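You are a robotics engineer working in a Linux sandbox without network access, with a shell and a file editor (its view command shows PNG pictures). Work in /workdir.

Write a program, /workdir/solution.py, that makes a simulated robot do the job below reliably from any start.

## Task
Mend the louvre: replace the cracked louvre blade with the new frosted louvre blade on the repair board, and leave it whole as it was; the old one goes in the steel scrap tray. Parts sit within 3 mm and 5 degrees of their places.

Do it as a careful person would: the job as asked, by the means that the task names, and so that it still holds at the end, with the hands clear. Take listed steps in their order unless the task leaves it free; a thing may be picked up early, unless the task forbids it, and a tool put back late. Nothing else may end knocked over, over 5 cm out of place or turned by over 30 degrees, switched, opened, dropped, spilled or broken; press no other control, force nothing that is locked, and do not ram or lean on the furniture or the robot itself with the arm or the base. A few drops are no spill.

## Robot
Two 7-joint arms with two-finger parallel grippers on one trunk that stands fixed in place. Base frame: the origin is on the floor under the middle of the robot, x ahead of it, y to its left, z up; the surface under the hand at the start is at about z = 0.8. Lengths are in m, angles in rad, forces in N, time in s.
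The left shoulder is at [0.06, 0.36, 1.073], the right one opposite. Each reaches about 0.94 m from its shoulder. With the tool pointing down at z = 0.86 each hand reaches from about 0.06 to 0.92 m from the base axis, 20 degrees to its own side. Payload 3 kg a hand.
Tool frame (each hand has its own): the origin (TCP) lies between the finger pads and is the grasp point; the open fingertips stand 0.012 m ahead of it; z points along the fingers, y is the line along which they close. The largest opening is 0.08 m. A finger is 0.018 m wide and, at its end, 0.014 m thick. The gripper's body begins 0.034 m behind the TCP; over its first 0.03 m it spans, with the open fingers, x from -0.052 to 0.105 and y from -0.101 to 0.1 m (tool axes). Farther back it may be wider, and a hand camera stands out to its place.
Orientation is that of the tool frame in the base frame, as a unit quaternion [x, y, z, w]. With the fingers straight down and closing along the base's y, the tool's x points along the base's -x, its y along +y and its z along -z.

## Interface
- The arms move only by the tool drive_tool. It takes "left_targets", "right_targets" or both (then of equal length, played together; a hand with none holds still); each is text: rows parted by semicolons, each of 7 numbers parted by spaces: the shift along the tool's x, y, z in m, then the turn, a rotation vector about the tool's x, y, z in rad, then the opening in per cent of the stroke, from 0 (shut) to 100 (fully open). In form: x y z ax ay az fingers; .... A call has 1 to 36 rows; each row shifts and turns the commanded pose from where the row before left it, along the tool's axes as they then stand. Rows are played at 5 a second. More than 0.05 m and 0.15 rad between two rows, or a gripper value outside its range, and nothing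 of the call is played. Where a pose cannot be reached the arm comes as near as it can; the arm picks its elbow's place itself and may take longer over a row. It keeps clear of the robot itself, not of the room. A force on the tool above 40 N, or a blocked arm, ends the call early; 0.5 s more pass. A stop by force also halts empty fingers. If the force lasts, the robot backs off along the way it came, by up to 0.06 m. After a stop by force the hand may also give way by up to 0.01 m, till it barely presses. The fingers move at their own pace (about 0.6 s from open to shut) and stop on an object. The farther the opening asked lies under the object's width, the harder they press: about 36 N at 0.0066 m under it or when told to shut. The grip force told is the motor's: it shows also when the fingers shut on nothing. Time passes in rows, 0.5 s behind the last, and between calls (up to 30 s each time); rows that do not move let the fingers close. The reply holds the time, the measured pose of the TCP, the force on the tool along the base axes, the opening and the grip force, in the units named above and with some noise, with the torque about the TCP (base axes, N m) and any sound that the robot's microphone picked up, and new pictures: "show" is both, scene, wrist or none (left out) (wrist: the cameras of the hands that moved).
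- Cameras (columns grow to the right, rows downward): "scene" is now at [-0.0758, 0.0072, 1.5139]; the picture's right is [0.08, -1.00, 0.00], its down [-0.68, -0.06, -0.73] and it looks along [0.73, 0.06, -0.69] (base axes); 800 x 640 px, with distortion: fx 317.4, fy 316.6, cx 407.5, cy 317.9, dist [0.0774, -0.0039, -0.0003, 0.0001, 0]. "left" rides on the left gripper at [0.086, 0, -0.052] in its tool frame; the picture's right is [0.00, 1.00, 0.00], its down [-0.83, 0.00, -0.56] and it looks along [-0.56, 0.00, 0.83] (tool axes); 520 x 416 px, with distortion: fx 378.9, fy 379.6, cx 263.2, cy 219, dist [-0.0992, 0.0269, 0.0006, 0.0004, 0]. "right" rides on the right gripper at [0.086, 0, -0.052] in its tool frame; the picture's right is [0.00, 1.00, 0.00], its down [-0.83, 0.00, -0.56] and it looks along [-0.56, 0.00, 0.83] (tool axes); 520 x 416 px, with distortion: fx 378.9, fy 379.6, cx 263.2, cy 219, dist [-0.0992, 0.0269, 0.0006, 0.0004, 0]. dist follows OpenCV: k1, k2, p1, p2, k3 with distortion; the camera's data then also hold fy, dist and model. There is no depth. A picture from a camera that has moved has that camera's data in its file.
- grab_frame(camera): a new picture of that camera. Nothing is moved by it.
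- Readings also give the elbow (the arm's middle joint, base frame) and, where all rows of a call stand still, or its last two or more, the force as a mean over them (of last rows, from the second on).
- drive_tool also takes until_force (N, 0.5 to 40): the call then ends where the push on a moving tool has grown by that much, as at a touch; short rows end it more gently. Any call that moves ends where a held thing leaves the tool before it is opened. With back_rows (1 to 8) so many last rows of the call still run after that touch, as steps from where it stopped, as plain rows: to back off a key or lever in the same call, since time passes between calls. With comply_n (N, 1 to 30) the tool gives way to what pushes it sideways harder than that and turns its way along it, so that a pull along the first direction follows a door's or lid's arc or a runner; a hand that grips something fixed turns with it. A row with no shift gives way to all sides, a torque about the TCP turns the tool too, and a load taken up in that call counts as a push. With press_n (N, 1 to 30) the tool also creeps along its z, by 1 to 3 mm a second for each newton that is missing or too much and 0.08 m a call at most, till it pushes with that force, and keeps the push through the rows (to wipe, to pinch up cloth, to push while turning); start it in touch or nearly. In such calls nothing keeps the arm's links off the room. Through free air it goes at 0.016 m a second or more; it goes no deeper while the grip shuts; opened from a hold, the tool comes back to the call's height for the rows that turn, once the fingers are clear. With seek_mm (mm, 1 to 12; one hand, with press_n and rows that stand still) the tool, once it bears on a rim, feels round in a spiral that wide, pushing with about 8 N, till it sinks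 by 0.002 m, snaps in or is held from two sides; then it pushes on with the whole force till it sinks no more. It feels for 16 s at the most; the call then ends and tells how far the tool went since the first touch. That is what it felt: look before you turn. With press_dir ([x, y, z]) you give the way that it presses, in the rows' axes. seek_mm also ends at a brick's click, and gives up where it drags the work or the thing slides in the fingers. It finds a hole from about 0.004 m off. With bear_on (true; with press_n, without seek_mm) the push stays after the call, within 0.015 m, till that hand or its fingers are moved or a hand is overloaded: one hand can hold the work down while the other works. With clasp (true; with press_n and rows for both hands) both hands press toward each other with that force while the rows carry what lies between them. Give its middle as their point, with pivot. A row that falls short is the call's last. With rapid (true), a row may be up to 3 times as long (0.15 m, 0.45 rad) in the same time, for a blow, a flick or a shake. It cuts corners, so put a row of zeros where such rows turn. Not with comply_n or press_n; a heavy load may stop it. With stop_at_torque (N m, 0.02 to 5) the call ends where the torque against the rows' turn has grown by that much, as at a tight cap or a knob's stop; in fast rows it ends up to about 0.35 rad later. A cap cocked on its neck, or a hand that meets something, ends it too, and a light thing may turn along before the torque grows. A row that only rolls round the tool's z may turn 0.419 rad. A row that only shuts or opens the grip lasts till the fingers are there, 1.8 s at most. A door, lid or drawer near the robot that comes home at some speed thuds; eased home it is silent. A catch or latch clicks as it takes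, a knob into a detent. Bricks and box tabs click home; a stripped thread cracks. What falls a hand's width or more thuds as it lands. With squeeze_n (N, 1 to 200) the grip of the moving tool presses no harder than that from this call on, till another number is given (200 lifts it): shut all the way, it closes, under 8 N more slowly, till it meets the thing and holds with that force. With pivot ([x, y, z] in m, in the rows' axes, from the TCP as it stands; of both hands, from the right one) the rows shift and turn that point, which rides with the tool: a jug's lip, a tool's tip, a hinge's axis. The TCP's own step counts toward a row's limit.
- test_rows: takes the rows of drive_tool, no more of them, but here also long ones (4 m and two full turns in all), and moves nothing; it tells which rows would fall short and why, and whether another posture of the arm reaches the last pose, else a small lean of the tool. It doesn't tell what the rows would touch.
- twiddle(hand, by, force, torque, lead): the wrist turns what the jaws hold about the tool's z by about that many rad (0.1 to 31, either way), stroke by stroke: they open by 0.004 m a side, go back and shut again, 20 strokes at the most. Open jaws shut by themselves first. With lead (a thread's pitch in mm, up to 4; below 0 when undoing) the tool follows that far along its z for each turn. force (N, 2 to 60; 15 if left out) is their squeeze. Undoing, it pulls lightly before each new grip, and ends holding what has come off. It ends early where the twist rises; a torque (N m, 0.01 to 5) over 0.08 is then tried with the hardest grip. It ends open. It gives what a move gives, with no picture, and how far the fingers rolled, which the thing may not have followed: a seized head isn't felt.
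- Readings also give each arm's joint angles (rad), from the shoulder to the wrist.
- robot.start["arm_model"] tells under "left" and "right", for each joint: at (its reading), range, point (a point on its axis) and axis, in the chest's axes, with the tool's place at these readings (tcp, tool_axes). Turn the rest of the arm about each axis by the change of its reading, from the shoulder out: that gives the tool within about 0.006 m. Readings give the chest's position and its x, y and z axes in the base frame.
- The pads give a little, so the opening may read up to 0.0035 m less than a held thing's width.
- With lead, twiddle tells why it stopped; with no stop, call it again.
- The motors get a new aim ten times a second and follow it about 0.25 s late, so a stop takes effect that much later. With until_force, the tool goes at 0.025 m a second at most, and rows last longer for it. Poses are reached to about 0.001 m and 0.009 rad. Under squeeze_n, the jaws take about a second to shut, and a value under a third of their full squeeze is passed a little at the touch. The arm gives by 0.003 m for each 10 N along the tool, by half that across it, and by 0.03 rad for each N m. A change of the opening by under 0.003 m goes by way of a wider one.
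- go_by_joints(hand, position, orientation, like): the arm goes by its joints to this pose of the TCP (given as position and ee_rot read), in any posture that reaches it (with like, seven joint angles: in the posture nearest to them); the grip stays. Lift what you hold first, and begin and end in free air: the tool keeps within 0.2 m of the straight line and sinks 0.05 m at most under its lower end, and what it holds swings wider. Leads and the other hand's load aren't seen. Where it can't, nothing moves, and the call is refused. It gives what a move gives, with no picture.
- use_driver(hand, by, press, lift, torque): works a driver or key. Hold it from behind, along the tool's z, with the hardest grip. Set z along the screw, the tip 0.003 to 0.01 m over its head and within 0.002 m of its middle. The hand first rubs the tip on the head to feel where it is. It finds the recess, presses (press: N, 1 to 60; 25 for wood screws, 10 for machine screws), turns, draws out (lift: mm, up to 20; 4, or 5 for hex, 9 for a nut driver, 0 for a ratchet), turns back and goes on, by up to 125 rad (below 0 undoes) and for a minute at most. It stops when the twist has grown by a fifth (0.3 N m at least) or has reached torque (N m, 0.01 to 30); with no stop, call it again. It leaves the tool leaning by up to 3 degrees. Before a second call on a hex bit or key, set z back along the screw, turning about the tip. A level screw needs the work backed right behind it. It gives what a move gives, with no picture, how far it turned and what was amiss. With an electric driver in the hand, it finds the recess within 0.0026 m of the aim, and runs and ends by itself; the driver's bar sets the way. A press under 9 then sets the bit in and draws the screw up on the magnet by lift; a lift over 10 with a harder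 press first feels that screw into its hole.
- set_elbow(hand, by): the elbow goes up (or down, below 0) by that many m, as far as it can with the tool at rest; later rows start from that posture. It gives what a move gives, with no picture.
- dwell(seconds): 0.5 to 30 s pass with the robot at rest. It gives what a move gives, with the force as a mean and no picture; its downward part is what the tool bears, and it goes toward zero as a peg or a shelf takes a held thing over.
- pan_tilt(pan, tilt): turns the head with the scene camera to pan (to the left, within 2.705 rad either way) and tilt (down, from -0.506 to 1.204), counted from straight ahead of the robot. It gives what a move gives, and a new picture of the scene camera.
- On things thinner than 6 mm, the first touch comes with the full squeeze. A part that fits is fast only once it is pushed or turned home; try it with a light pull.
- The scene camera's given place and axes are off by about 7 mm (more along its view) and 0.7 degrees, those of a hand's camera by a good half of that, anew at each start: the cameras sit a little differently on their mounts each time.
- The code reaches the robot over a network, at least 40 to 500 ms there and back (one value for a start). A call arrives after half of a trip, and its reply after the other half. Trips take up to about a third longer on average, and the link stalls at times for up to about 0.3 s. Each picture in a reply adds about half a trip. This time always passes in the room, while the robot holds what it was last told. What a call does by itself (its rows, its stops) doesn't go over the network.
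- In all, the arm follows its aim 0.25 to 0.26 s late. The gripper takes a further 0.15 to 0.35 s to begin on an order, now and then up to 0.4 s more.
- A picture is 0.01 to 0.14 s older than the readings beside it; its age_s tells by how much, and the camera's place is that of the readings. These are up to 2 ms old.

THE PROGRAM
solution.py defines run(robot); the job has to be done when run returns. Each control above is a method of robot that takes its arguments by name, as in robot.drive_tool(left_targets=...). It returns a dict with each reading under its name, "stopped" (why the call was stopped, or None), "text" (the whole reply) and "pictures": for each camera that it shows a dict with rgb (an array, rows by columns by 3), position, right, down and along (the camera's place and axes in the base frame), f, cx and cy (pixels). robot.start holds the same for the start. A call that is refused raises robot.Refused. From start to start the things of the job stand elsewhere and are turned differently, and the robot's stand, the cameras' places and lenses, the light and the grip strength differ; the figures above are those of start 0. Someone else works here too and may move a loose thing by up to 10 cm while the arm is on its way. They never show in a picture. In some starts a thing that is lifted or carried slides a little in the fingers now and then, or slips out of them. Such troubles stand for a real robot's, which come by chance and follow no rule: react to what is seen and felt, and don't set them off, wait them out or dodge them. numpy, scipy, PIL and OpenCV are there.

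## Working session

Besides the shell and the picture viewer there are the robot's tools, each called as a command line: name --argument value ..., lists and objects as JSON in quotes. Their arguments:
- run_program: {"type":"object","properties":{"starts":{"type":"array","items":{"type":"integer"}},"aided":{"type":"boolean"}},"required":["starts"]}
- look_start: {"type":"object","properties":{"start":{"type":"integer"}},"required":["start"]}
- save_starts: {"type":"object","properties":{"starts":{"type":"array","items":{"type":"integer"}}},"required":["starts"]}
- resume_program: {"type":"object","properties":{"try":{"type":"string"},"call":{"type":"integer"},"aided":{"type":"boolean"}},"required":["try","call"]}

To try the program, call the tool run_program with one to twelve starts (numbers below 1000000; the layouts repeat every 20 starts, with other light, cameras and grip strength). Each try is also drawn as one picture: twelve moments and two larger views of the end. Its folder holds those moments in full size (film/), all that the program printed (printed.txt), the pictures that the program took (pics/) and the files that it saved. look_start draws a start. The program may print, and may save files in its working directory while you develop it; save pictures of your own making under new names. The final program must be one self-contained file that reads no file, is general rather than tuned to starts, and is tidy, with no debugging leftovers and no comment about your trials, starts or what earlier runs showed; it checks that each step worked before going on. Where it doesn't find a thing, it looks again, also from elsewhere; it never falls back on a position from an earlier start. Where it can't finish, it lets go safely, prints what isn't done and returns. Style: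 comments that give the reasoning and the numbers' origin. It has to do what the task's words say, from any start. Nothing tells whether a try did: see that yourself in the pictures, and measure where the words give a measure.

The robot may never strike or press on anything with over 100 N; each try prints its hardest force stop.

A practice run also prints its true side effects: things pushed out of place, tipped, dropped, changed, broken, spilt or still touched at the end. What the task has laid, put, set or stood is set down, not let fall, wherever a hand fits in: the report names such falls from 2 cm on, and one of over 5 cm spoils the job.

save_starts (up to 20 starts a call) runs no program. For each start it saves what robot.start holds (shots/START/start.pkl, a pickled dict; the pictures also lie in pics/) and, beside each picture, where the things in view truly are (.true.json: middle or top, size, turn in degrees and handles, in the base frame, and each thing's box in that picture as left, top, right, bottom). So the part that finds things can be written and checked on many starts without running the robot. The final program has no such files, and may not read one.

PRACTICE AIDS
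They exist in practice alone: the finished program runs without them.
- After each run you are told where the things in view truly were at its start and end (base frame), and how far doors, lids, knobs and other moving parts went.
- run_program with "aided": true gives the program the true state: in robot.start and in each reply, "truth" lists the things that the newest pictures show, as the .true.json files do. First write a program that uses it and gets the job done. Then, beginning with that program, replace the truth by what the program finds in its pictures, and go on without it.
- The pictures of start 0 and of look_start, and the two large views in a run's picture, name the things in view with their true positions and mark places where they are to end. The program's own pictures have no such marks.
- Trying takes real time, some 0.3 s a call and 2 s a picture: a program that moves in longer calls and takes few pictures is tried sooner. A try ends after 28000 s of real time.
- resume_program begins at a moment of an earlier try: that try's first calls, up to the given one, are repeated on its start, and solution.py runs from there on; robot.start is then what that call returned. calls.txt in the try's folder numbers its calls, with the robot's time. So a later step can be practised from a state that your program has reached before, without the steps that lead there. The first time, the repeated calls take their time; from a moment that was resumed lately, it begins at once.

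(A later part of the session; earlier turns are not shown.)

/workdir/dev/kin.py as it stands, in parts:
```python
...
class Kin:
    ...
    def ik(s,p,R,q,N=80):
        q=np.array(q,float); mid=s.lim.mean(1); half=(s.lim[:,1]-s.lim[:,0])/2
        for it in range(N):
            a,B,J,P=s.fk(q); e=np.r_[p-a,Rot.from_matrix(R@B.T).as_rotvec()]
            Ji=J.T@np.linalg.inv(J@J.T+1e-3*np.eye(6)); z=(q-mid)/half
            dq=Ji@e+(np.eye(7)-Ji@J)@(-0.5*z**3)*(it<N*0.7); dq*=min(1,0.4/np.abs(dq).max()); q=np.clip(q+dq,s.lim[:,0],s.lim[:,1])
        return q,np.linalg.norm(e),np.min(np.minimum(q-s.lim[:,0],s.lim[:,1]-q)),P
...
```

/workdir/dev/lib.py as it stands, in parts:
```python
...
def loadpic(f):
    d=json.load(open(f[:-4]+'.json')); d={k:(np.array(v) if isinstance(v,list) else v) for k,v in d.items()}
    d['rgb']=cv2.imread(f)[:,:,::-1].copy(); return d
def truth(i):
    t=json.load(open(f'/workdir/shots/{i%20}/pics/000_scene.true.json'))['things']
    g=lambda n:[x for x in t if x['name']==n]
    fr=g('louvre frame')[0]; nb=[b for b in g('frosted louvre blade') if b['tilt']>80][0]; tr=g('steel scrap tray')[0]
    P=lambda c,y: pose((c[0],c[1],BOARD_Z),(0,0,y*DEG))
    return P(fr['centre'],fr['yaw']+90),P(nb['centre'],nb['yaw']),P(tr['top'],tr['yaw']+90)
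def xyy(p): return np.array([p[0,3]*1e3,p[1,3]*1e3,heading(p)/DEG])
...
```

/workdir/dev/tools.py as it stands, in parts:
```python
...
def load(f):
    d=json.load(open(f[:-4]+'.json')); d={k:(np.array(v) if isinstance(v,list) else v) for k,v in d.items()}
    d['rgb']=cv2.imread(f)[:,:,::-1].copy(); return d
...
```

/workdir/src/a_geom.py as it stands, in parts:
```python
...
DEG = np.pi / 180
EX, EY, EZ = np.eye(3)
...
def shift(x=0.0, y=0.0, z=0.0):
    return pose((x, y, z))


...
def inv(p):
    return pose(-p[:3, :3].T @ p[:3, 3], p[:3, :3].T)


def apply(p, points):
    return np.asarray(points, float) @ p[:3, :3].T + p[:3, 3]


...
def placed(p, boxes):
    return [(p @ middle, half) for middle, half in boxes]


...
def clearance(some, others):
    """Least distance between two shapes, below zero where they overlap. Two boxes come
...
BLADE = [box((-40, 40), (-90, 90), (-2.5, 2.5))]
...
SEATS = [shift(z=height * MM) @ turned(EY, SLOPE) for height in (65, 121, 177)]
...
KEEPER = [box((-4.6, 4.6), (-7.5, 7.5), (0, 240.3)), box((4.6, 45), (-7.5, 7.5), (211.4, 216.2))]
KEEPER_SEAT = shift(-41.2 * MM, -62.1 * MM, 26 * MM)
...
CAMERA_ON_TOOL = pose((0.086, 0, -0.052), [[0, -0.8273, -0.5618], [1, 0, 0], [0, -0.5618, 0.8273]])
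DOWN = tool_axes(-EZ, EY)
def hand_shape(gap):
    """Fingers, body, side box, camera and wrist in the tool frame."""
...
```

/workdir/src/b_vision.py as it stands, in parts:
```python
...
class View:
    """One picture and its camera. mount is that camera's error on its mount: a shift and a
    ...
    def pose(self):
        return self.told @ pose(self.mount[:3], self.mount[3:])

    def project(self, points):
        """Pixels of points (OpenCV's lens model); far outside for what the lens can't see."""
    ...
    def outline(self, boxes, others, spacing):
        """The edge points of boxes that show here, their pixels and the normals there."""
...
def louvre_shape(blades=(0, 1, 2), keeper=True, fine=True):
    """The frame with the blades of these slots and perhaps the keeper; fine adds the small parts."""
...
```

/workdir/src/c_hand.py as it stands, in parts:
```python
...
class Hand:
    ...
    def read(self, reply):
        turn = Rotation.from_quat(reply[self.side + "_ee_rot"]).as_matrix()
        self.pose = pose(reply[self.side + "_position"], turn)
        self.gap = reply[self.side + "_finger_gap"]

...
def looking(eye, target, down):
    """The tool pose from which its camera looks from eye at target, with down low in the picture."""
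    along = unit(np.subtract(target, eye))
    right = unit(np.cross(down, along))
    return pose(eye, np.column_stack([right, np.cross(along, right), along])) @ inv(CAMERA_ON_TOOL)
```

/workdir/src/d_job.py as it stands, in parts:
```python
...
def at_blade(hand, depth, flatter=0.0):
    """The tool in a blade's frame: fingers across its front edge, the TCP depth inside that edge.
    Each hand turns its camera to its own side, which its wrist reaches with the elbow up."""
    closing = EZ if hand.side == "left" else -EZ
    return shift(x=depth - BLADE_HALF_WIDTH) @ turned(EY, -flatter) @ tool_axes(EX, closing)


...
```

View /workdir/start0/pics/000_scene.png

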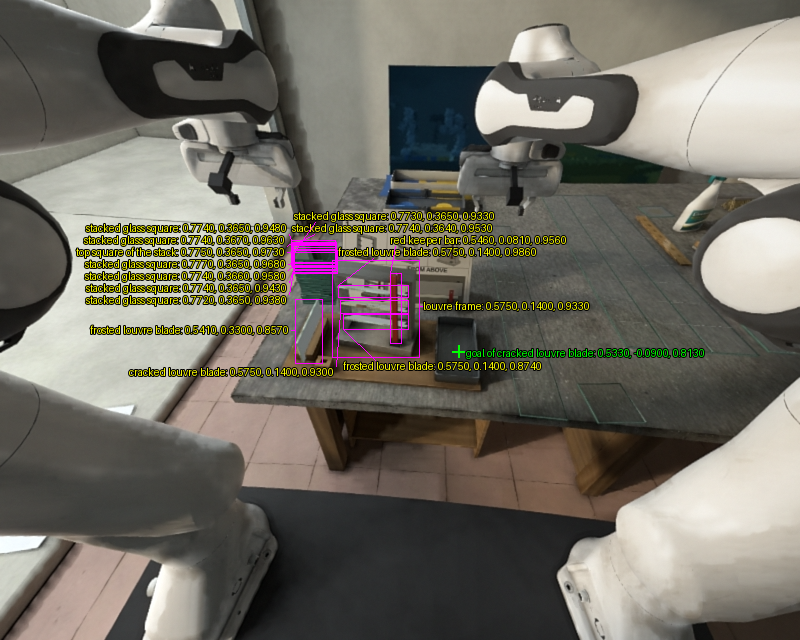

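```bash
cd /workdir/dev && OMP_NUM_THREADS=1 python3 show.py 8/0 1 2 3 4 5 6 7 8 9 10 11 14 -s0.9 -c4 && cp ../v/m.png ../v/m1.png && OMP_NUM_THREADS=1 python3 show.py 8/0 17 18 19 20 21 22 23 24 25 26 27 28 -s0.9 -c4; cut -c1-200 ../runs/008_start0/printed.txt | grep '^#' | sed 's/ q \[.*\]//' | head -150
```

```text
#1 t4.6 survey:603 l rows 7 at [ 401.8  507.7 1200.3] err [-1.8 -1.3 -0.3  0.  -2.   0. ] F [-0.3, 0.6, 0.6] gap 0.0801 
#2 t7.4 survey:606 r rows 10 at [ 459.8  113.4 1131.1] err [ 2.3 -0.3  0.9  0.1  3.2 -2.2] F [0.3, 0.0, 0.4] gap 0.0801 
#4 t14.1 survey:607 r rows 16 at [ 449.1  127.  1016.4] err [-1.2 -0.  -0.6 -0.2 -0.1 -1.1] F [-0.1, 0.4, 0.2] gap 0.0801 
#6 t20.2 survey:611 r rows 22 at [ 493.6 -117.5 1154.3] err [ 1.5 -0.3  3.3 -3.5  0.6  5.6] F [0.6, 0.3, -0.3] gap 0.0801 
#8 t28.4 survey:613 r rows 6 at [ 399.6 -220.  1199.7] err [ 0.4  0.7  0.3 -4.   2.  -2. ] F [0.1, 0.2, 0.5] gap 0.0801 
#9 t31.6 survey:606 l rows 11 at [ 472.5  207.8 1130.9] err [ 0.3 -0.4  1.3 -0.2  2.  -2.9] F [-0.2, 0.5, 0.4] gap 0.0801 
#11 t37.1 survey:607 l rows 15 at [ 458.7  183.1 1014.9] err [-1.  -0.8  0.8 -5.2 -0.6  0.4] F [-0.3, -0.1, -1.2] gap 0.0801 
#13 t41.9 survey:614 l rows 15 at [ 449.8  185.5 1128.6] err [ 0.7 -0.1  0.3  0.  -1.6  2.9] F [0.7, 0.6, -0.7] gap 0.0801 
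#14 t45.8 lift_keeper:637 l rows 6 at [ 525.3   84.2 1105.4] err [ 0.9  0.1  0.3  4.7 -0.4 -3.6] F [0.4, -0.5, 0.2] gap 0.0398 
#16 t47.8 lift_keeper:639 l rows 2 at [ 525.1   85.1 1094.7] err [ 1.5  0.4 -1.2  4.7 -2.  -4.3] F [0.1, -0.2, -0.8] gap 0.0398 
#17 t49.0 lift_keeper:640 l rows 2 at [ 527.2   84.2 1092.5] err [-0.7 -0.2  1.  -5.2  0.7  5.7] F [0.0, 0.6, -0.3] gap 0.0398 
#18 t52.3 lift_keeper:641 l rows 13 at [ 528.1   84.  1054.5] err [-1.6 -0.3  1.  -5.2  0.7  5.7] F [0.1, -0.3, -0.3] gap 0.0398 
#19 t54.5 lift_keeper:643 l rows 4 at [ 528.    84.  1054.4] err [-1.5 -0.3  1.1 -5.2  0.7  5.7] F [0.2, 0.2, -0.6] gap 0.0156 
#20 t56.5 lift_keeper:647 l rows 6 at [ 528.3   83.1 1079.5] err [-1.9 -1.2  2.  -5.2  0.7  5.7] F [0.1, 1.1, -0.3] gap 0.0156 
#21 t60.6 lift_keeper:648 l rows 17 at [ 487.7  374.7 1134. ] err [-2.   0.5 -0.3 -5.2  0.7  5.7] F [0.0, 0.0, 0.1] gap 0.0156 
#22 t66.4 pull_old_blade:677 r rows 25 at [510.1 148.5 974.9] err [ 0.9  0.7 -0.2  0.4  2.9  2.2] F [-0.8, -1.2, 0.6] gap 0.0195 
#24 t68.3 pull_old_blade:680 r rows 2 at [526.  147.1 964. ] err [-0.4  0.5 -0.7  0.2  0.  -0.1] F [0.2, -1.2, 0.0] gap 0.0195 
#25 t69.5 pull_old_blade:681 r rows 2 at [527.1 147.2 963.9] err [-0.6  0.1  0.3  0.2  0.  -0.1] F [0.3, -0.7, -0.1] gap 0.0195 
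#26 t71.8 pull_old_blade:682 r rows 8 at [544.7 143.7 952.1] err [ 0.6 -0.6 -0.1  0.2  0.  -0.1] F [0.3, -0.3, -0.2] gap 0.0195 
#27 t74.9 pull_old_blade:683 r rows 4 at [543.7 143.8 951. ] err [  0.6   0.8  -0.6 -10.8  -2.9  -0.5] F [-2.2, 1.0, 0.5] gap 0.0062 
#28 t77.7 pull_old_blade:684 r rows 10 at [531.1 145.1 961.4] err [ 1.  -0.4  1.2  1.7  1.2 -1.6] F [-1.4, -0.7, -1.6] gap 0.0049 
#29 t79.3 pull_old_blade:685 r rows 4 at [530.7 144.8 961.4] err [ 1.3 -0.2  0.9  2.9 -0.1 -0.9] F [2.1, -0.5, -0.1] gap 0.0049 
#30 t82.8 pull_old_blade:689 r rows 14 at [ 472.3  153.8 1002.8] err [-0.1 -0.2  0.8 -1.4  0.7 -3. ] F [-0.2, -0.6, -2.0] gap 0.0049 
#31 t87.8 scrap_old_blade:697 r rows 21 at [ 455.2 -119.6 1089.8] err [-2.1 -2.4 -1.   3.4 -1.1 -0.7] F [-0.6, 0.0, -0.4] gap 0.0049 
#33 t92.6 scrap_old_blade:701 r rows 14 at [534.5 -85.1 885.6] err [-0.8 -0.9  0.4 -0.2  1.5  0.6] F [-0.8, 0.8, -1.2] gap 0.0049 
#34 t94.4 scrap_old_blade:702 r rows 5 at [535.  -85.2 878.4] err [-1.3  2.9 -5.3  1.7 -0.4 -0.1] F [0.2, -0.3, -0.7] gap 0.0049 stopped in row 5 (right hand): t
#35 t98.8 scrap_old_blade:709 r rows 18 at [ 533.2 -104.6  844.3] err [ 0.1  1.2 -1.9  5.3  0.1 -0.4] F [-2.8, 2.0, 7.2] gap 0.0287 
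#36 t100.7 scrap_old_blade:710 r rows 6 at [ 532.9 -113.6  859.9] err [ 0.3 -0.4  0.2 -1.   0.1 -0.3] F [-1.4, -0.3, -0.1] gap 0.0292 
#37 t103.3 scrap_old_blade:711 r rows 9 at [ 452.4 -108.1 1087.2] err [ 0.9 -0.9  1.8 -0.6  0.8 -0.7] F [0.2, 0.5, -0.4] gap 0.0292 
#39 t105.7 scrap_old_blade:713 r rows 6 at [ 400.5 -220.8 1198.6] err [-0.5 -1.2  1.4 -2.   4.  -2. ] F [-0.9, 0.0, 0.4] gap 0.0292 
#40 t110.5 seat_keeper:656 l rows 20 at [ 518.1   84.5 1074.2] err [-0.1 -0.2  2.3  0.3  0.3  4.7] F [0.3, 0.6, -0.9] gap 0.0156 
#41 t113.2 seat_keeper:658 r rows 10 at [ 431.7  -63.6 1080.5] err [ 0.4 -0.5 -0.6 -1.   1.5 -0.9] F [0.3, 0.6, -0.1] gap 0.0798 
#44 t116.9 seat_keeper:661 l rows 4 at [ 529.6   82.3 1068.4] err [-1.  -0.5  1.8 -6.4  1.1  6.5] F [-0.4, 0.4, -0.4] gap 0.0156 
#45 t118.1 seat_keeper:662 l rows 2 at [ 528.6   83.4 1070.3] err [ 0.2  0.4 -0.1  1.5 -1.4 -5.5] F [-0.3, -0.8, -0.4] gap 0.0156 
#48 t121.1 seat_keeper:661 l rows 2 at [ 528.5   83.1 1071.1] err [ 0.  -0.6 -0.6 -1.9 -1.6  1.3] F [-0.5, 0.2, -1.2] gap 0.0156 
#49 t122.3 seat_keeper:662 l rows 2 at [ 528.6   84.4 1070.8] err [ 0.1  0.7 -0.2 -1.9 -1.6 -0.7] F [-0.7, -0.4, -1.0] gap 0.0156 
#50 t124.5 seat_keeper:663 l rows 6 at [ 528.1   83.9 1054.5] err [ 0.6  0.2 -1.9  0.1 -1.7  1.3] F [0.0, -0.1, -0.1] gap 0.0156 stopped in row 6 (left hand): th
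#53 t128.2 seat_keeper:667 l rows 4 at [ 528.1   83.9 1054.5] err [0. 0. 0. 0. 0. 0.] F [0.0, 0.1, -0.2] gap 0.0399 
#54 t130.0 seat_keeper:669 l rows 5 at [ 528.6   85.7 1104.4] err [-0.3  1.8  0.1  0.   0.   0. ] F [-0.3, -0.1, 0.1] gap 0.0399 
#56 t133.7 seat_keeper:671 r rows 10 at [ 399.9 -220.2 1201.8] err [ 0.1 -1.  -1.8  4.   4.   4. ] F [1.0, 0.2, 0.2] gap 0.0798 
#57 t137.3 seat_keeper:672 l rows 14 at [ 400.6  500.5 1199.6] err [-0.6 -0.3  0.4  0.   0.   2. ] F [-0.3, 1.0, 0.6] gap 0.0399 
#58 t140.7 lift_keeper:637 r rows 13 at [ 526.3   82.9 1106.2] err [-0.4 -1.8 -0.1  5.7 -0.1  2.7] F [0.8, 0.4, 0.0] gap 0.0398 
#60 t142.7 lift_keeper:639 r rows 2 at [ 526.1   82.4 1094.3] err [-0.  -2.  -0.2  5.  -1.9  0.1] F [-0.1, 0.3, 0.2] gap 0.0398 
#61 t143.9 lift_keeper:640 r rows 2 at [ 526.9   84.5 1094.6] err [-0.5  0.2 -0.5 -4.9  0.7  0.1] F [-0.8, 0.1, 0.1] gap 0.0398 
#62 t147.2 lift_keeper:641 r rows 13 at [ 526.5   85.1 1056.6] err [-0.   0.8 -0.5 -4.9  0.7  0.1] F [-0.2, 0.1, 1.3] gap 0.0398 
#63 t149.2 lift_keeper:643 r rows 4 at [ 526.4   85.  1056.6] err [ 0.1  0.6 -0.5 -2.9  0.6  0.1] F [-1.2, -1.7, 0.3] gap 0.0154 
#64 t151.2 lift_keeper:647 r rows 6 at [ 526.9   86.5 1081.8] err [-0.2  2.2  0.3 -4.9  0.7  0.1] F [-0.1, -0.3, -0.7] gap 0.0154 
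#65 t154.4 lift_keeper:648 r rows 12 at [ 427.   -61.4 1136. ] err [ 0.2  0.1 -1.8 -4.9  0.7  0.1] F [0.1, 1.0, -0.5] gap 0.0154 
#66 t156.5 take_new_blade:718 l rows 7 at [ 473.5  409.7 1059.7] err [ 0.4  0.3  1.2  4.4 -0.3 -1.6] F [0.6, 0.0, -1.3] gap 0.08 
#68 t161.5 take_new_blade:737 l rows 13 at [524.7 331.3 916.6] err [ 0.9 -1.   1.3  2.1  4.1  1.4] F [-1.2, 0.0, -0.1] gap 0.0253 
#69 t162.6 take_new_blade:738 l rows 2 at [526.  333.  918.2] err [-0.4  0.8 -0.3  4.1  4.1  1.4] F [0.2, -0.2, 1.9] gap 0.0253 
#70 t165.2 take_new_blade:739 l rows 9 at [526.5 333.7 894. ] err [-0.8  1.5 -1.1  2.1  4.1  1.4] F [-0.5, -0.2, -1.0] gap 0.0253 
#71 t167.2 take_new_blade:746 l rows 4 at [526.6 332.5 893.9] err [-1.   0.3 -1.   8.1  2.   1.4] F [0.3, -3.5, -0.3] gap 0.0046 
#72 t168.9 take_new_blade:749 l rows 5 at [526.2 333.9 920.1] err [-0.5  1.7 -1.2  2.1  4.1  1.4] F [-0.5, 1.0, -0.8] gap 0.0046 
#73 t173.5 take_new_blade:750 l rows 19 at [ 410.8  366.5 1083. ] err [ 0.4  2.1 -0.1  2.1  2.1 -0.6] F [-0.5, 0.0, -1.5] gap 0.0046 
#74 t178.9 insert_new_blade:758 l rows 22 at [ 479.4  169.3 1003.5] err [ 1.9  1.6 -1.4  1.3  1.  -7.5] F [-0.2, -0.6, -1.4] gap 0.0046 
#75 t180.8 insert_new_blade:759 r rows 6 at [ 398.4  -46.8 1109.7] err [ 0.   0.9 -0.5 -3.4  1.5  3.1] F [0.1, -0.3, -0.5] gap 0.0154 
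#78 t184.2 insert_new_blade:762 l rows 3 at [485.2 168.6 999.3] err [ 2.5  2.  -1.4  4.5 -0.4  0.3] F [0.3, 1.4, -0.7] gap 0.0046 
#79 t185.4 insert_new_blade:763 l rows 2 at [485.8 166.  996.8] err [ 0.   0.5  0.8  4.5 -0.4  0.3] F [0.4, 0.2, -2.0] gap 0.0046 
#82 t188.5 insert_new_blade:762 l rows 2 at [484.8 165.9 997.5] err [-0.7  0.2  0.8 -2.3  1.9 -6.3] F [-0.6, 0.5, -1.9] gap 0.0046 
#83 t189.7 insert_new_blade:763 l rows 2 at [483.1 167.  997.4] err [ 0.2 -0.9 -0.6  0.3 -4.7 -0.2] F [0.3, -1.2, -1.7] gap 0.0046 
#84 t195.1 insert_new_blade:765 l rows 23 at [534.9 159.2 960.3] err [-0.8 -0.3  0.6  1.7 -3.5  0.4] F [0.0, 0.6, -1.9] gap 0.0046 
#86 t197.5 insert_new_blade:768 l rows 4 at [535.2 159.4 960.4] err [-0.5 -0.1  0.8  1.7 -3.5  0.4] F [-0.5, 0.2, -0.9] gap 0.0198 
#87 t199.2 insert_new_blade:769 l rows 5 at [509.8 148.7 975.6] err [-0.4 -0.2 -0.5  6.8 -7.   4.7] F [0.1, 0.1, 0.1] gap 0.0198 
#89 t201.6 insert_new_blade:771 l rows 4 at [509.9 148.7 975.5] err [-0.4 -0.2 -0.3 -0.6 -5.5  5.8] F [0.0, 0.5, 0.2] gap 0.0001 
#90 t204.6 insert_new_blade:772 l rows 10 at [531.9 145.9 959.2] err [-0.3 -0.4 -2.9 -0.6 -5.5  5.8] F [-0.6, 0.0, -0.2] gap 0.0001 stopped in row 10 (left hand)
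#91 t206.1 insert_new_blade:773 l rows 4 at [494.9 150.8 986.8] err [-0.3  0.2  0.9  1.3  1.8  1.9] F [-0.2, -0.4, 0.3] gap 0.0001 
#93 t211.0 insert_new_blade:776 l rows 15 at [ 447.6  279.1 1079.3] err [ 0.1  0.  -0.6  5.4 -3.7 -3.3] F [-0.1, 0.7, 0.0] gap 0.0001 
#94 t213.6 insert_new_blade:777 l rows 9 at [ 400.1  501.5 1199.1] err [-0.1  0.5  0.9  6.  -2.  -4. ] F [-0.2, 0.2, -0.3] gap 0.0001 
#95 t216.9 seat_keeper:656 r rows 13 at [ 515.6   88.7 1077.5] err [ 1.   1.9  0.5 -2.1  3.1 -3.6] F [0.5, 0.3, -1.0] gap 0.0154 
#96 t219.7 seat_keeper:658 l rows 10 at [ 447.   237.6 1080.5] err [-0.8  1.2  0.   0.1  2.6 -9.2] F [-0.5, 0.6, -0.1] gap 0.0799 
#99 t223.7 seat_keeper:661 r rows 4 at [ 525.7   85.3 1072.3] err [ 0.6  1.4  0.2 -0.7  2.9  0.3] F [-0.1, -0.2, -0.3] gap 0.0154 
#100 t224.8 seat_keeper:662 r rows 2 at [ 527.    84.  1073.7] err [-0.8  0.3 -1.2 -0.7  2.9  0.3] F [0.6, -1.4, -0.9] gap 0.0154 
#103 t228.2 seat_keeper:661 r rows 2 at [ 526.9   84.1 1073.4] err [-0.4  0.5 -0.6 -3.1  4.1 -1.6] F [-0.4, -0.1, 0.4] gap 0.0154 
#104 t229.4 seat_keeper:662 r rows 2 at [ 527.    84.1 1073.5] err [-0.5  0.5 -0.7 -3.1  4.1  0.4] F [0.5, -0.4, -0.6] gap 0.0154 
#105 t231.7 seat_keeper:663 r rows 7 at [ 526.2   83.6 1056.4] err [ 0.2 -0.1 -1.6 -3.1  4.1  0.4] F [-0.4, 0.4, -0.4] gap 0.0154 stopped in row 7 (right hand): 
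#108 t236.0 seat_keeper:667 r rows 4 at [ 526.1   83.6 1056.4] err [ 0.1 -0.   0.   0.   0.  -2. ] F [0.2, -0.5, 0.4] gap 0.0396 
#109 t237.8 seat_keeper:669 r rows 5 at [ 526.    84.5 1106.2] err [ 0.3  0.9  0.2  0.   0.  -2. ] F [-0.2, -0.4, 0.4] gap 0.0396 
#111 t241.5 seat_keeper:671 l rows 10 at [ 398.3  499.8 1200.7] err [ 1.7 -0.7 -0.7  6.   2.  -8. ] F [1.1, 0.1, 0.5] gap 0.0799 
#112 t244.5 seat_keeper:672 r rows 11 at [ 400.9 -220.5 1199.8] err [-0.9 -1.   0.2  0.  -2.  -4. ] F [-0.3, -0.5, 0.2] gap 0.0396 
```

View /workdir/v/m1.png

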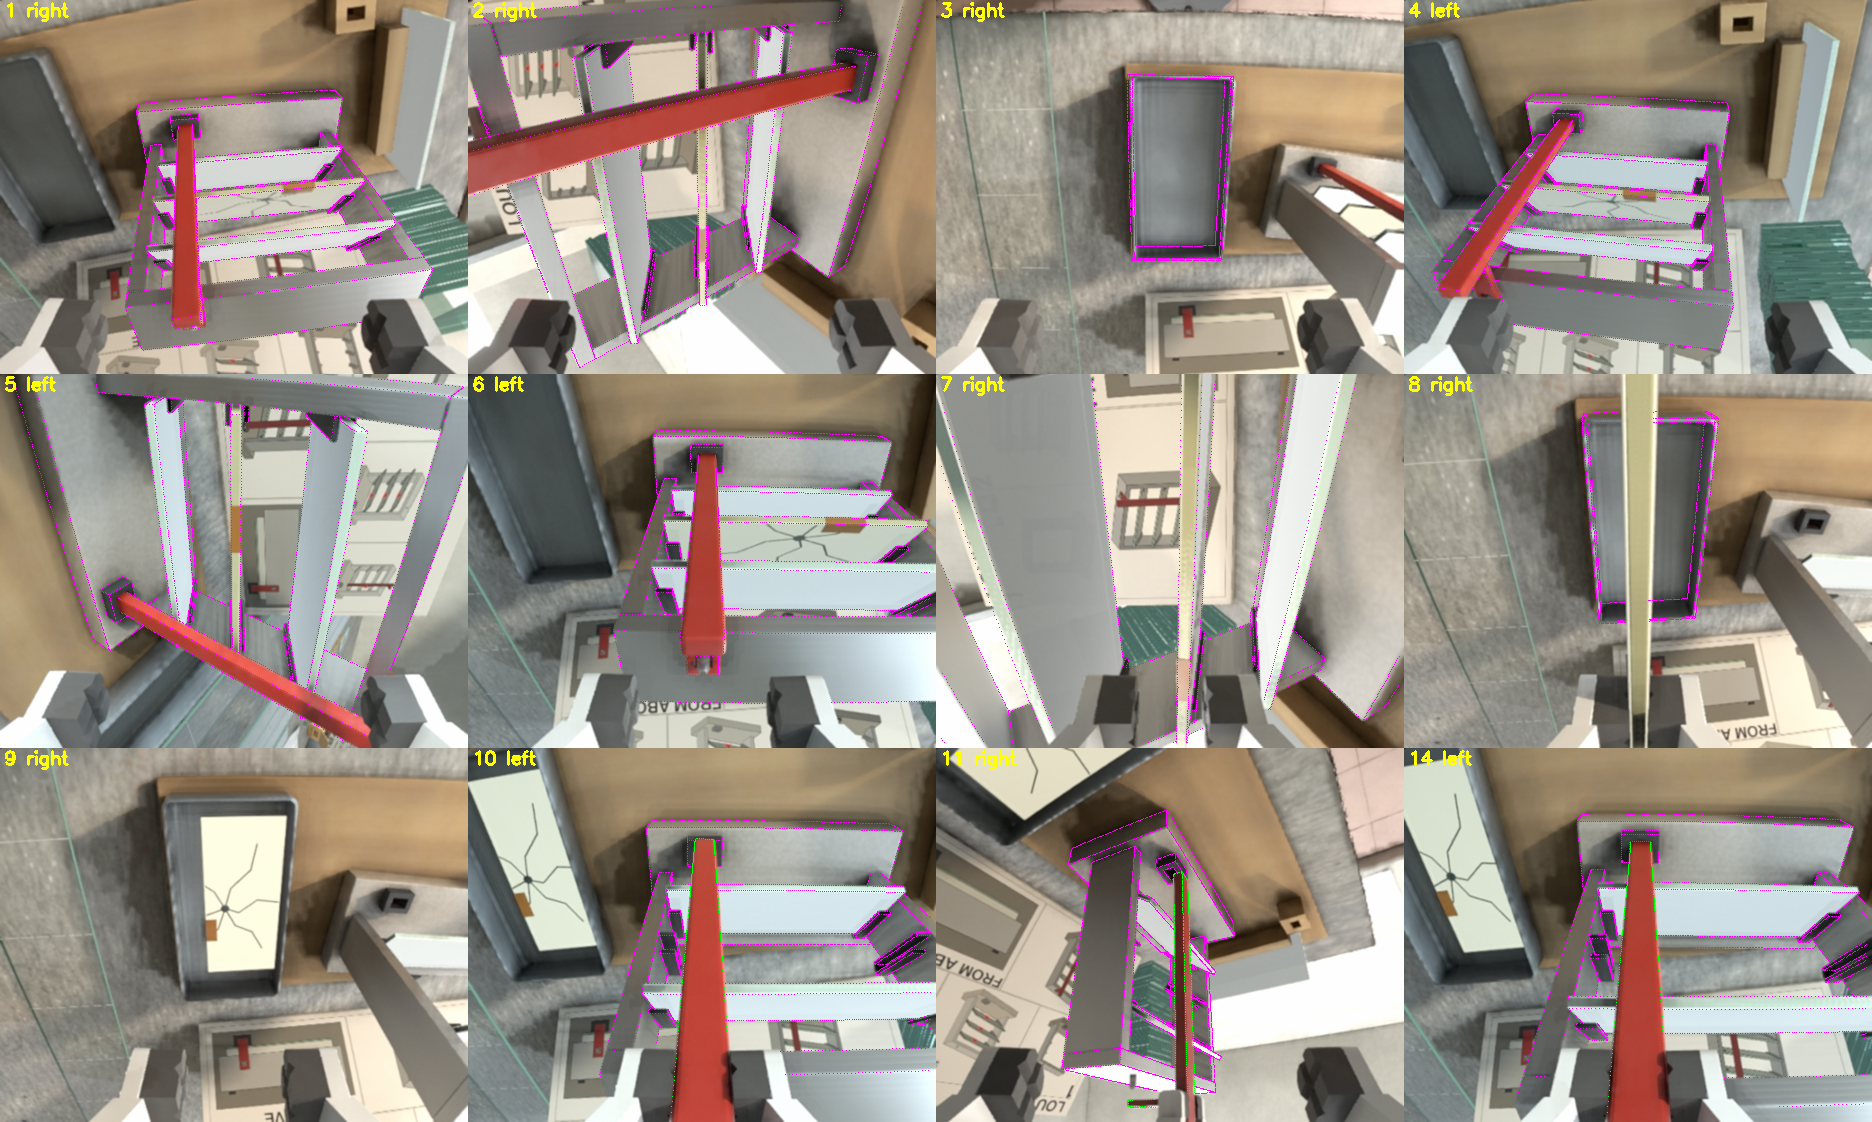

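View /workdir/v/m.png

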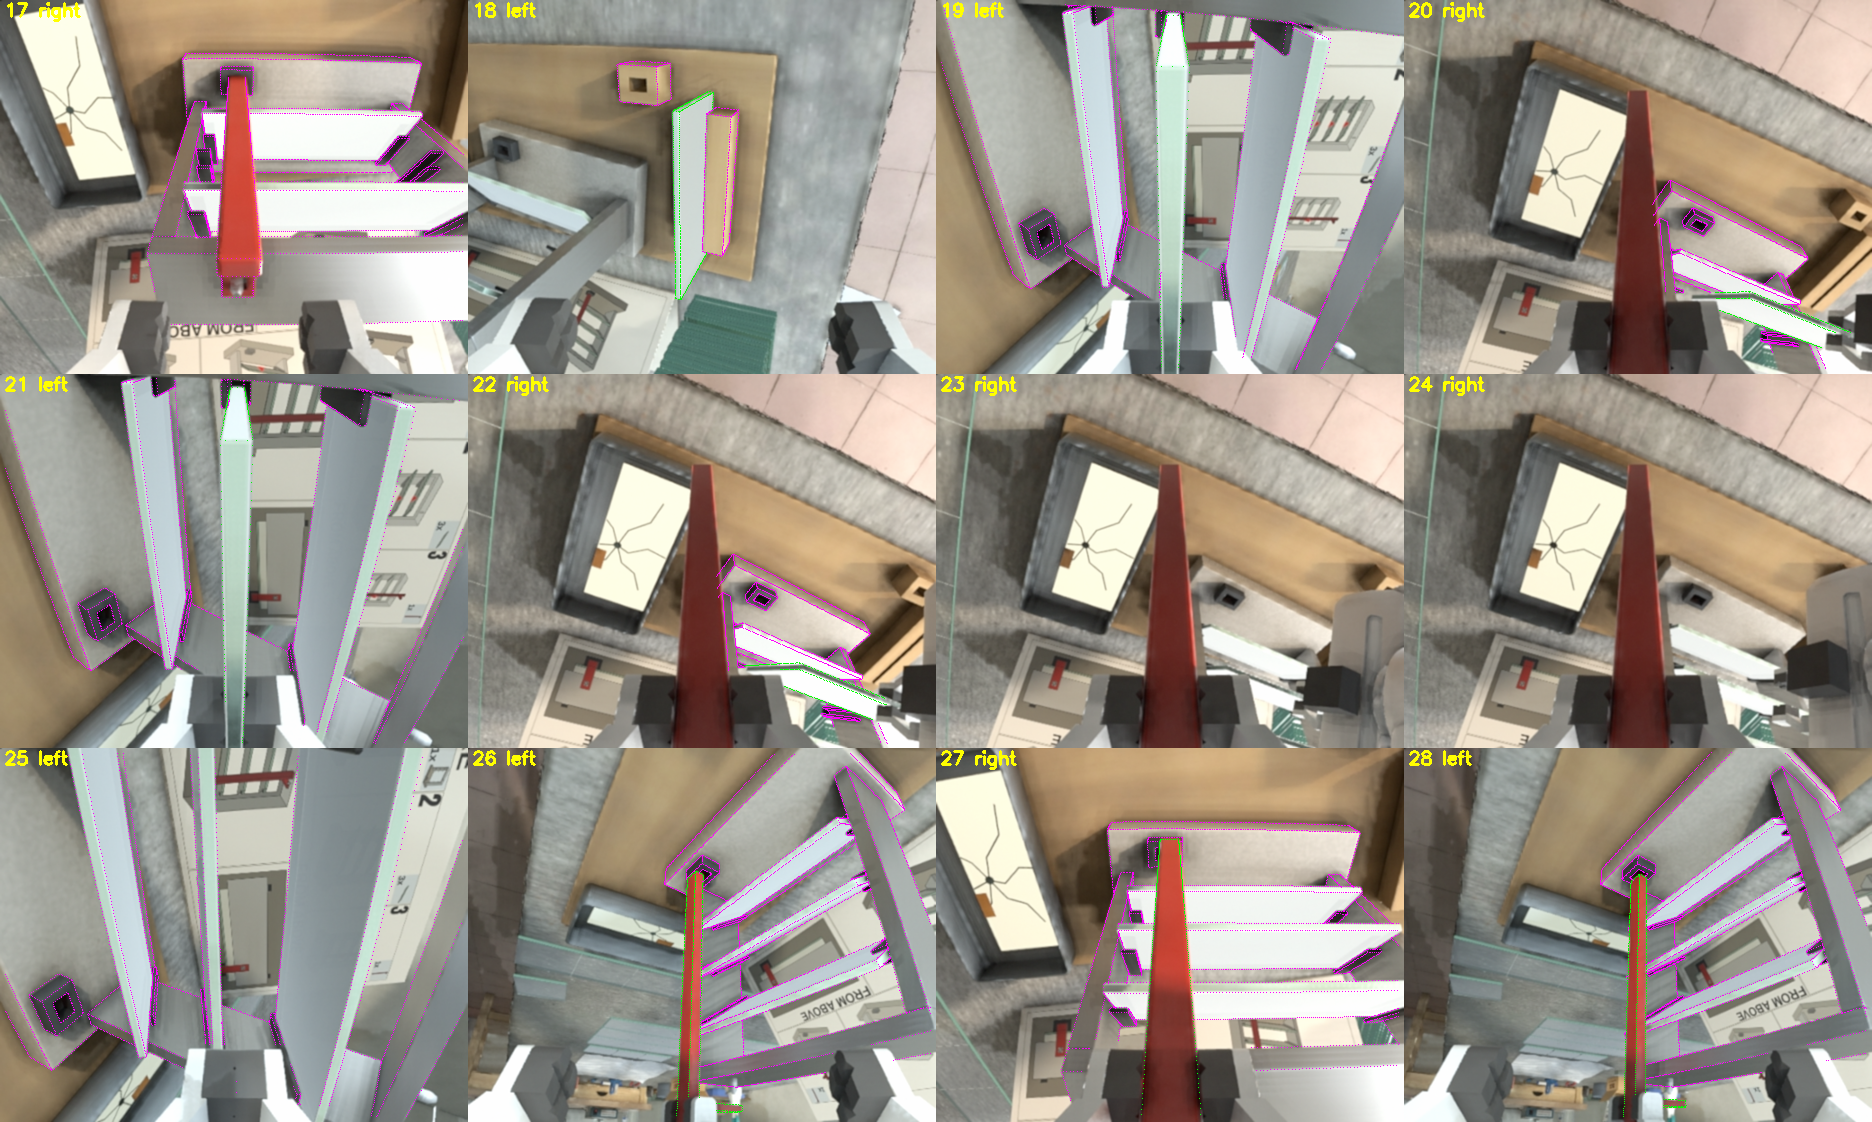

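```bash
cd /workdir/dev && cat > obs.py <<'EOF'
from lib import *
import kin, itertools
pic=loadpic('/workdir/start0/pics/000_right.png')
def mkview(tool):
    v=View('right',pic,np.zeros(6)); v.told=tool@CAMERA_ON_TOOL; return v
class H: side='left'
lou=louvre_shape((0,2),False)
held=SEATS[1]@shift(-0.08,0,0.0015); lt=held@at_blade(H,0.004); lh=placed(lt,hand_shape(0.005)); blade=placed(held,BLADE)
kg=inv(shift(z=0.221)@DOWN)
st=pickle.load(open('/workdir/shots/0/start.pkl','rb')); K=kin.Kin(st,'right')
def reach(tool,K=K):
    out=[]
    for i in (2,4,10,13,14,15,18,11):
        g=truth(i)[0]@tool; q,e,m,P=K.ik(g[:3,3],g[:3,:3],K.at,40); out.append((e,q[3],m))
    out=np.array(out); return out[:,0].max()*1e3,out[:,1].max(),out[:,2].min()
res=[]
for x,y,z,h in itertools.product((-0.19,-0.16,-0.13),(-0.21,-0.18,-0.15),(0.33,0.37,0.41),(0,15,30,45)):
    tool=pose((x,y,z),(0,0,h*DEG))@DOWN; v=mkview(tool); rh=placed(tool,hand_shape(0.016)); kp=placed(tool@kg,KEEPER)
    v.in_the_way=rh[:4]+lh+kp
    p,px,n=v.outline(blade,lou,0.003); p2,_,_=v.outline(lou,blade,0.003)
    loc=apply(inv(held),p) if len(p) else np.zeros((0,3))
    res.append((len(p),int((np.abs(np.abs(loc[:,1])-0.09)<1e-4).sum()),len(p2),x,y,z,h,tool,rh,kp))
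res.sort(key=lambda r:-r[0]-r[1])
for r in res[:22]:
    print(r[:7],'clear hand %.0f keeper %.0f'%(clearance(r[8],lh+lou[:11])*1e3,clearance(r[9],lh+blade+lou[:11])*1e3),np.round(reach(r[7]),2))
EOF
OMP_NUM_THREADS=1 python3 obs.py; grep -h -A3 "test_rows" ../runs/*/calls.txt | head; grep -n "out of reach" -r ../runs/008_start10/printed.txt | cut -c1-400 | head -3
```

```text
(179, 65, 1158, -0.13, -0.21, 0.37, 30) clear hand 110 keeper 115 [0.   2.7  0.34]
(177, 60, 1040, -0.13, -0.21, 0.33, 30) clear hand 87 keeper 115 [0.   2.82 0.21]
(174, 61, 722, -0.13, -0.21, 0.37, 45) clear hand 109 keeper 116 [0.   2.7  0.34]
(173, 61, 1214, -0.13, -0.21, 0.41, 30) clear hand 134 keeper 115 [0.   2.57 0.45]
(174, 60, 961, -0.13, -0.18, 0.33, 30) clear hand 66 keeper 87 [0.   2.8  0.23]
(171, 59, 913, -0.16, -0.21, 0.37, 30) clear hand 98 keeper 127 [0.   2.71 0.31]
(170, 60, 1041, -0.13, -0.18, 0.37, 30) clear hand 90 keeper 87 [0.   2.68 0.35]
(168, 58, 846, -0.16, -0.21, 0.33, 30) clear hand 77 keeper 127 [0.   2.84 0.2 ]
(168, 57, 866, -0.13, -0.21, 0.41, 45) clear hand 134 keeper 116 [0.   2.58 0.45]
(166, 58, 1278, -0.13, -0.21, 0.37, 15) clear hand 109 keeper 115 [0.   2.7  0.34]
(165, 58, 966, -0.16, -0.21, 0.41, 30) clear hand 121 keeper 127 [0.   2.59 0.38]
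(164, 58, 1339, -0.13, -0.21, 0.41, 15) clear hand 136 keeper 115 [0.   2.57 0.44]
(164, 58, 1024, -0.13, -0.18, 0.41, 30) clear hand 117 keeper 87 [0.   2.56 0.48]
(161, 58, 1125, -0.13, -0.18, 0.33, 15) clear hand 65 keeper 86 [0.   2.8  0.24]
(161, 58, 1240, -0.13, -0.18, 0.37, 15) clear hand 92 keeper 86 [0.   2.68 0.36]
(159, 58, 1267, -0.16, -0.21, 0.41, 15) clear hand 121 keeper 126 [0.   2.58 0.37]
(158, 58, 1213, -0.16, -0.21, 0.37, 15) clear hand 97 keeper 126 [0.   2.71 0.3 ]
(158, 56, 653, -0.19, -0.21, 0.41, 30) clear hand 109 keeper 144 [0.   2.59 0.32]
(155, 58, 1274, -0.13, -0.18, 0.41, 15) clear hand 123 keeper 86 [0.   2.56 0.48]
(156, 56, 719, -0.19, -0.21, 0.37, 30) clear hand 86 keeper 144 [0.   2.72 0.24]
(154, 58, 1212, -0.16, -0.21, 0.33, 15) clear hand 78 keeper 126 [0.   2.83 0.2 ]
(153, 58, 1107, -0.19, -0.21, 0.37, 15) clear hand 86 keeper 142 [0.   2.71 0.23]
48:   SAID 41 ['right hand out of reach, approached as far as the arm can: row 8 (row 8: joint 2, 4 at its end (1 is at the shoulder); short by 0.02 m and 0.07 rad)']
50:Not done: the right hand did not get where it was sent (out of reach)
```

```bash
cd /workdir/dev && cat > obs2.py <<'EOF'
exec(open('obs.py').read().split('res=[]')[0])
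lou=louvre_shape((0,1,2),False)
held=shift(-0.005,0,0.02)@KEEPER_SEAT; ht=held@inv(kg); hh=placed(ht,hand_shape(0.016))+placed(shift(z=.05)@ht,hand_shape(0.04)); kp=placed(held,KEEPER)
KL=kin.Kin(st,'left')
for side,Kk,eyes in(('r',K,[(-0.16,-0.31,0.28),(-0.05,-0.33,0.32),(-0.08,-0.34,0.32),(-0.08,-0.35,0.29),(-0.10,-0.34,0.34),(-0.06,-0.36,0.30)]),('l',KL,[(-0.20,0.16,0.28),(-0.08,0.22,0.30),(-0.10,0.22,0.32),(-0.12,0.22,0.32),(-0.10,0.24,0.30),(-0.14,0.22,0.32)])):
  for eye in eyes:
    tool=looking(eye,(-0.04,-0.062,0.125),EZ); v=mkview(tool); oh=placed(tool,hand_shape(0.08)); v.in_the_way=oh[:4]+hh[:9]
    p,px,n=v.outline(kp,lou,0.003); p2,_,_=v.outline(lou,kp,0.003)
    print(side,eye,'tcp',tool[:3,3]*1e3,len(p),'z %.0f..%.0f'%(p[:,2].min()*1e3,p[:,2].max()*1e3),'tab',(p[:,0]>-0.035).sum(),len(p2),'foot px',v.project(held[:3,3]),'clear hand %.0f louvre %.0f'%(clearance(oh,hh)*1e3,clearance(oh,lou[:11])*1e3),np.round(reach(tool,Kk),2))
EOF
OMP_NUM_THREADS=1 python3 obs2.py; for i in 0 1 2 3 4 5 6 7 8 9 10 11 12 13 14 15 16 17 18 19; do echo $i; done | OMP_NUM_THREADS=1 python3 -c "
from lib import *
for i in range(20):
    f,r,t=truth(i); print(i,xyy(f).round(0),'rack rel',(xyy(r)-xyy(f)*[1,1,0]).round(0),'tray rel',(xyy(t)-xyy(f)*[1,1,0]).round(0))"
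```

```text
r (-0.16, -0.31, 0.28) tcp [-116.37 -219.84  271.76] 253 z 46..270 tab 32 1664 foot px [269.13 143.69] clear hand 44 louvre 136 [114.32   3.04   0.  ]
r (-0.05, -0.33, 0.32) tcp [ -46.33 -231.54  300.2 ] 255 z 46..262 tab 41 1244 foot px [269.4 154.8] clear hand 32 louvre 129 [0.   2.96 0.07]
r (-0.08, -0.34, 0.32) tcp [ -65.91 -242.07  302.36] 252 z 46..262 tab 40 1103 foot px [269.19 154.86] clear hand 43 louvre 143 [0.   3.01 0.03]
r (-0.08, -0.35, 0.29) tcp [ -66.23 -250.82  281.39] 255 z 46..262 tab 40 1249 foot px [269.42 148.76] clear hand 58 louvre 144 [72.88  3.04  0.  ]
r (-0.1, -0.34, 0.34) tcp [ -79.29 -244.06  318.37] 247 z 46..262 tab 36 1144 foot px [268.87 159.01] clear hand 45 louvre 156 [0.   2.96 0.07]
r (-0.06, -0.36, 0.3) tcp [ -53.3  -260.22  290.01] 257 z 46..262 tab 41 1330 foot px [269.26 151.88] clear hand 66 louvre 153 [10.69  3.04  0.  ]
l (-0.2, 0.16, 0.28) tcp [-141.45   78.76  271.47] 245 z 46..267 tab 25 1594 foot px [257.73 142.96] clear hand 38 louvre 75 [115.14   3.04   0.  ]
l (-0.08, 0.22, 0.3) tcp [-65.99 121.22 287.92] 255 z 46..262 tab 40 1310 foot px [257.01 150.7 ] clear hand 50 louvre 45 [0.   3.01 0.02]
l (-0.1, 0.22, 0.32) tcp [-79.37 123.02 303.57] 249 z 46..262 tab 37 1404 foot px [257.33 155.08] clear hand 51 louvre 62 [0.   2.98 0.06]
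l (-0.12, 0.22, 0.32) tcp [-92.91 124.5  304.33] 248 z 46..262 tab 36 1546 foot px [257.47 155.06] clear hand 56 louvre 67 [0.   3.01 0.03]
l (-0.1, 0.24, 0.3) tcp [-80.49 141.79 291.33] 252 z 46..262 tab 37 1459 foot px [257.33 152.23] clear hand 74 louvre 60 [24.22  3.04  0.  ]
l (-0.14, 0.22, 0.32) tcp [-106.77  126.3   305.26] 245 z 46..262 tab 33 1625 foot px [257.64 155.15] clear hand 63 louvre 75 [0.   3.03 0.01]
0 [575. 140.  -7.] rack rel [-34. 190.  -1.] tray rel [ -42. -230.   -1.]
1 [476. -50.  18.] rack rel [-28. 194.   2.] tray rel [ -11. -226.    2.]
2 [422.  75.   3.] rack rel [ -4. 155.   4.] tray rel [  28. -264.    4.]
3 [391. -26.   6.] rack rel [ -6. 219.   0.] tray rel [  -6. -201.    0.]
4 [381. -36. -18.] rack rel [-14. 179.  -3.] tray rel [ -33. -241.   -3.]
5 [426.   4.  -5.] rack rel [  2. 167.  -2.] tray rel [ -13. -253.   -2.]
6 [515. -56. -21.] rack rel [-11. 204.   1.] tray rel [  -7. -216.    1.]
7 [515.  58. -10.] rack rel [ 38. 187.  -1.] tray rel [  31. -233.   -1.]
8 [535.  -1.   5.] rack rel [  1. 196.  -4.] tray rel [ -30. -223.   -4.]
9 [437. -24. -17.] rack rel [ 24. 178.  -2.] tray rel [   8. -242.   -2.]
10 [339.  -6.  -9.] rack rel [ 20. 183.   2.] tray rel [  37. -237.    2.]
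11 [584.  21.  -2.] rack rel [ 10. 176.  -4.] tray rel [ -19. -243.   -4.]
12 [500.  39. -13.] rack rel [  2. 168.   0.] tray rel [   3. -252.    0.]
13 [ 381. -118.  -15.] rack rel [  5. 202.   1.] tray rel [  12. -218.    1.]
14 [490.  32.  25.] rack rel [ -7. 191.   2.] tray rel [   5. -229.    2.]
15 [350.  97.  12.] rack rel [ 27. 193.  -2.] tray rel [  11. -226.   -2.]
16 [528. -44. -11.] rack rel [-14. 215.  -7.] tray rel [ -68. -202.   -7.]
17 [568. 191. -17.] rack rel [ 33. 163.  -3.] tray rel [  13. -257.   -3.]
18 [363. -17. -16.] rack rel [-12. 165.   3.] tray rel [  12. -254.    3.]
19 [559.  50.   6.] rack rel [-10. 182.   0.] tray rel [ -10. -238.    0.]
```

```bash
cd /workdir/dev && sed -i "s/^for side,Kk,eyes in.*/for side,Kk,eyes in(('r',K,[(-0.02,-0.34,0.33),(-0.03,-0.34,0.35),(0.0,-0.34,0.35),(-0.04,-0.34,0.37)]),('l',KL,[(-0.07,0.21,0.33),(-0.07,0.21,0.35),(-0.08,0.21,0.37),(-0.06,0.22,0.35)])):/" obs2.py && OMP_NUM_THREADS=1 python3 obs2.py
```

```text
r (-0.02, -0.34, 0.33) tcp [ -27.06 -241.83  309.66] 256 z 46..262 tab 43 1086 foot px [269.16 157.92] clear hand 42 louvre 137 [0.   2.9  0.14]
r (-0.03, -0.34, 0.35) tcp [ -33.5  -242.68  325.17] 253 z 46..262 tab 42 1069 foot px [268.95 162.01] clear hand 40 louvre 148 [0.   2.86 0.18]
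r (0.0, -0.34, 0.35) tcp [ -13.89 -243.49  325.62] 259 z 46..262 tab 47 940 foot px [268.88 162.49] clear hand 42 louvre 144 [0.   2.82 0.22]
r (-0.04, -0.34, 0.37) tcp [ -40.   -243.75  341.07] 245 z 46..262 tab 35 1065 foot px [268.75 165.83] clear hand 39 louvre 159 [0.   2.81 0.23]
l (-0.07, 0.21, 0.33) tcp [-59.23 112.35 308.8 ] 251 z 46..262 tab 39 1199 foot px [257.21 157.12] clear hand 35 louvre 61 [0.   2.9  0.14]
l (-0.07, 0.21, 0.35) tcp [-59.35 113.4  324.38] 249 z 46..262 tab 38 1213 foot px [257.43 161.47] clear hand 34 louvre 76 [0.   2.84 0.2 ]
l (-0.08, 0.21, 0.37) tcp [-66.02 114.94 340.54] 233 z 46..262 tab 25 1277 foot px [257.67 165.36] clear hand 33 louvre 93 [0.   2.79 0.25]
l (-0.06, 0.22, 0.35) tcp [-53.1  122.67 325.93] 252 z 46..262 tab 40 1199 foot px [257.5  161.76] clear hand 44 louvre 80 [0.   2.84 0.2 ]
```

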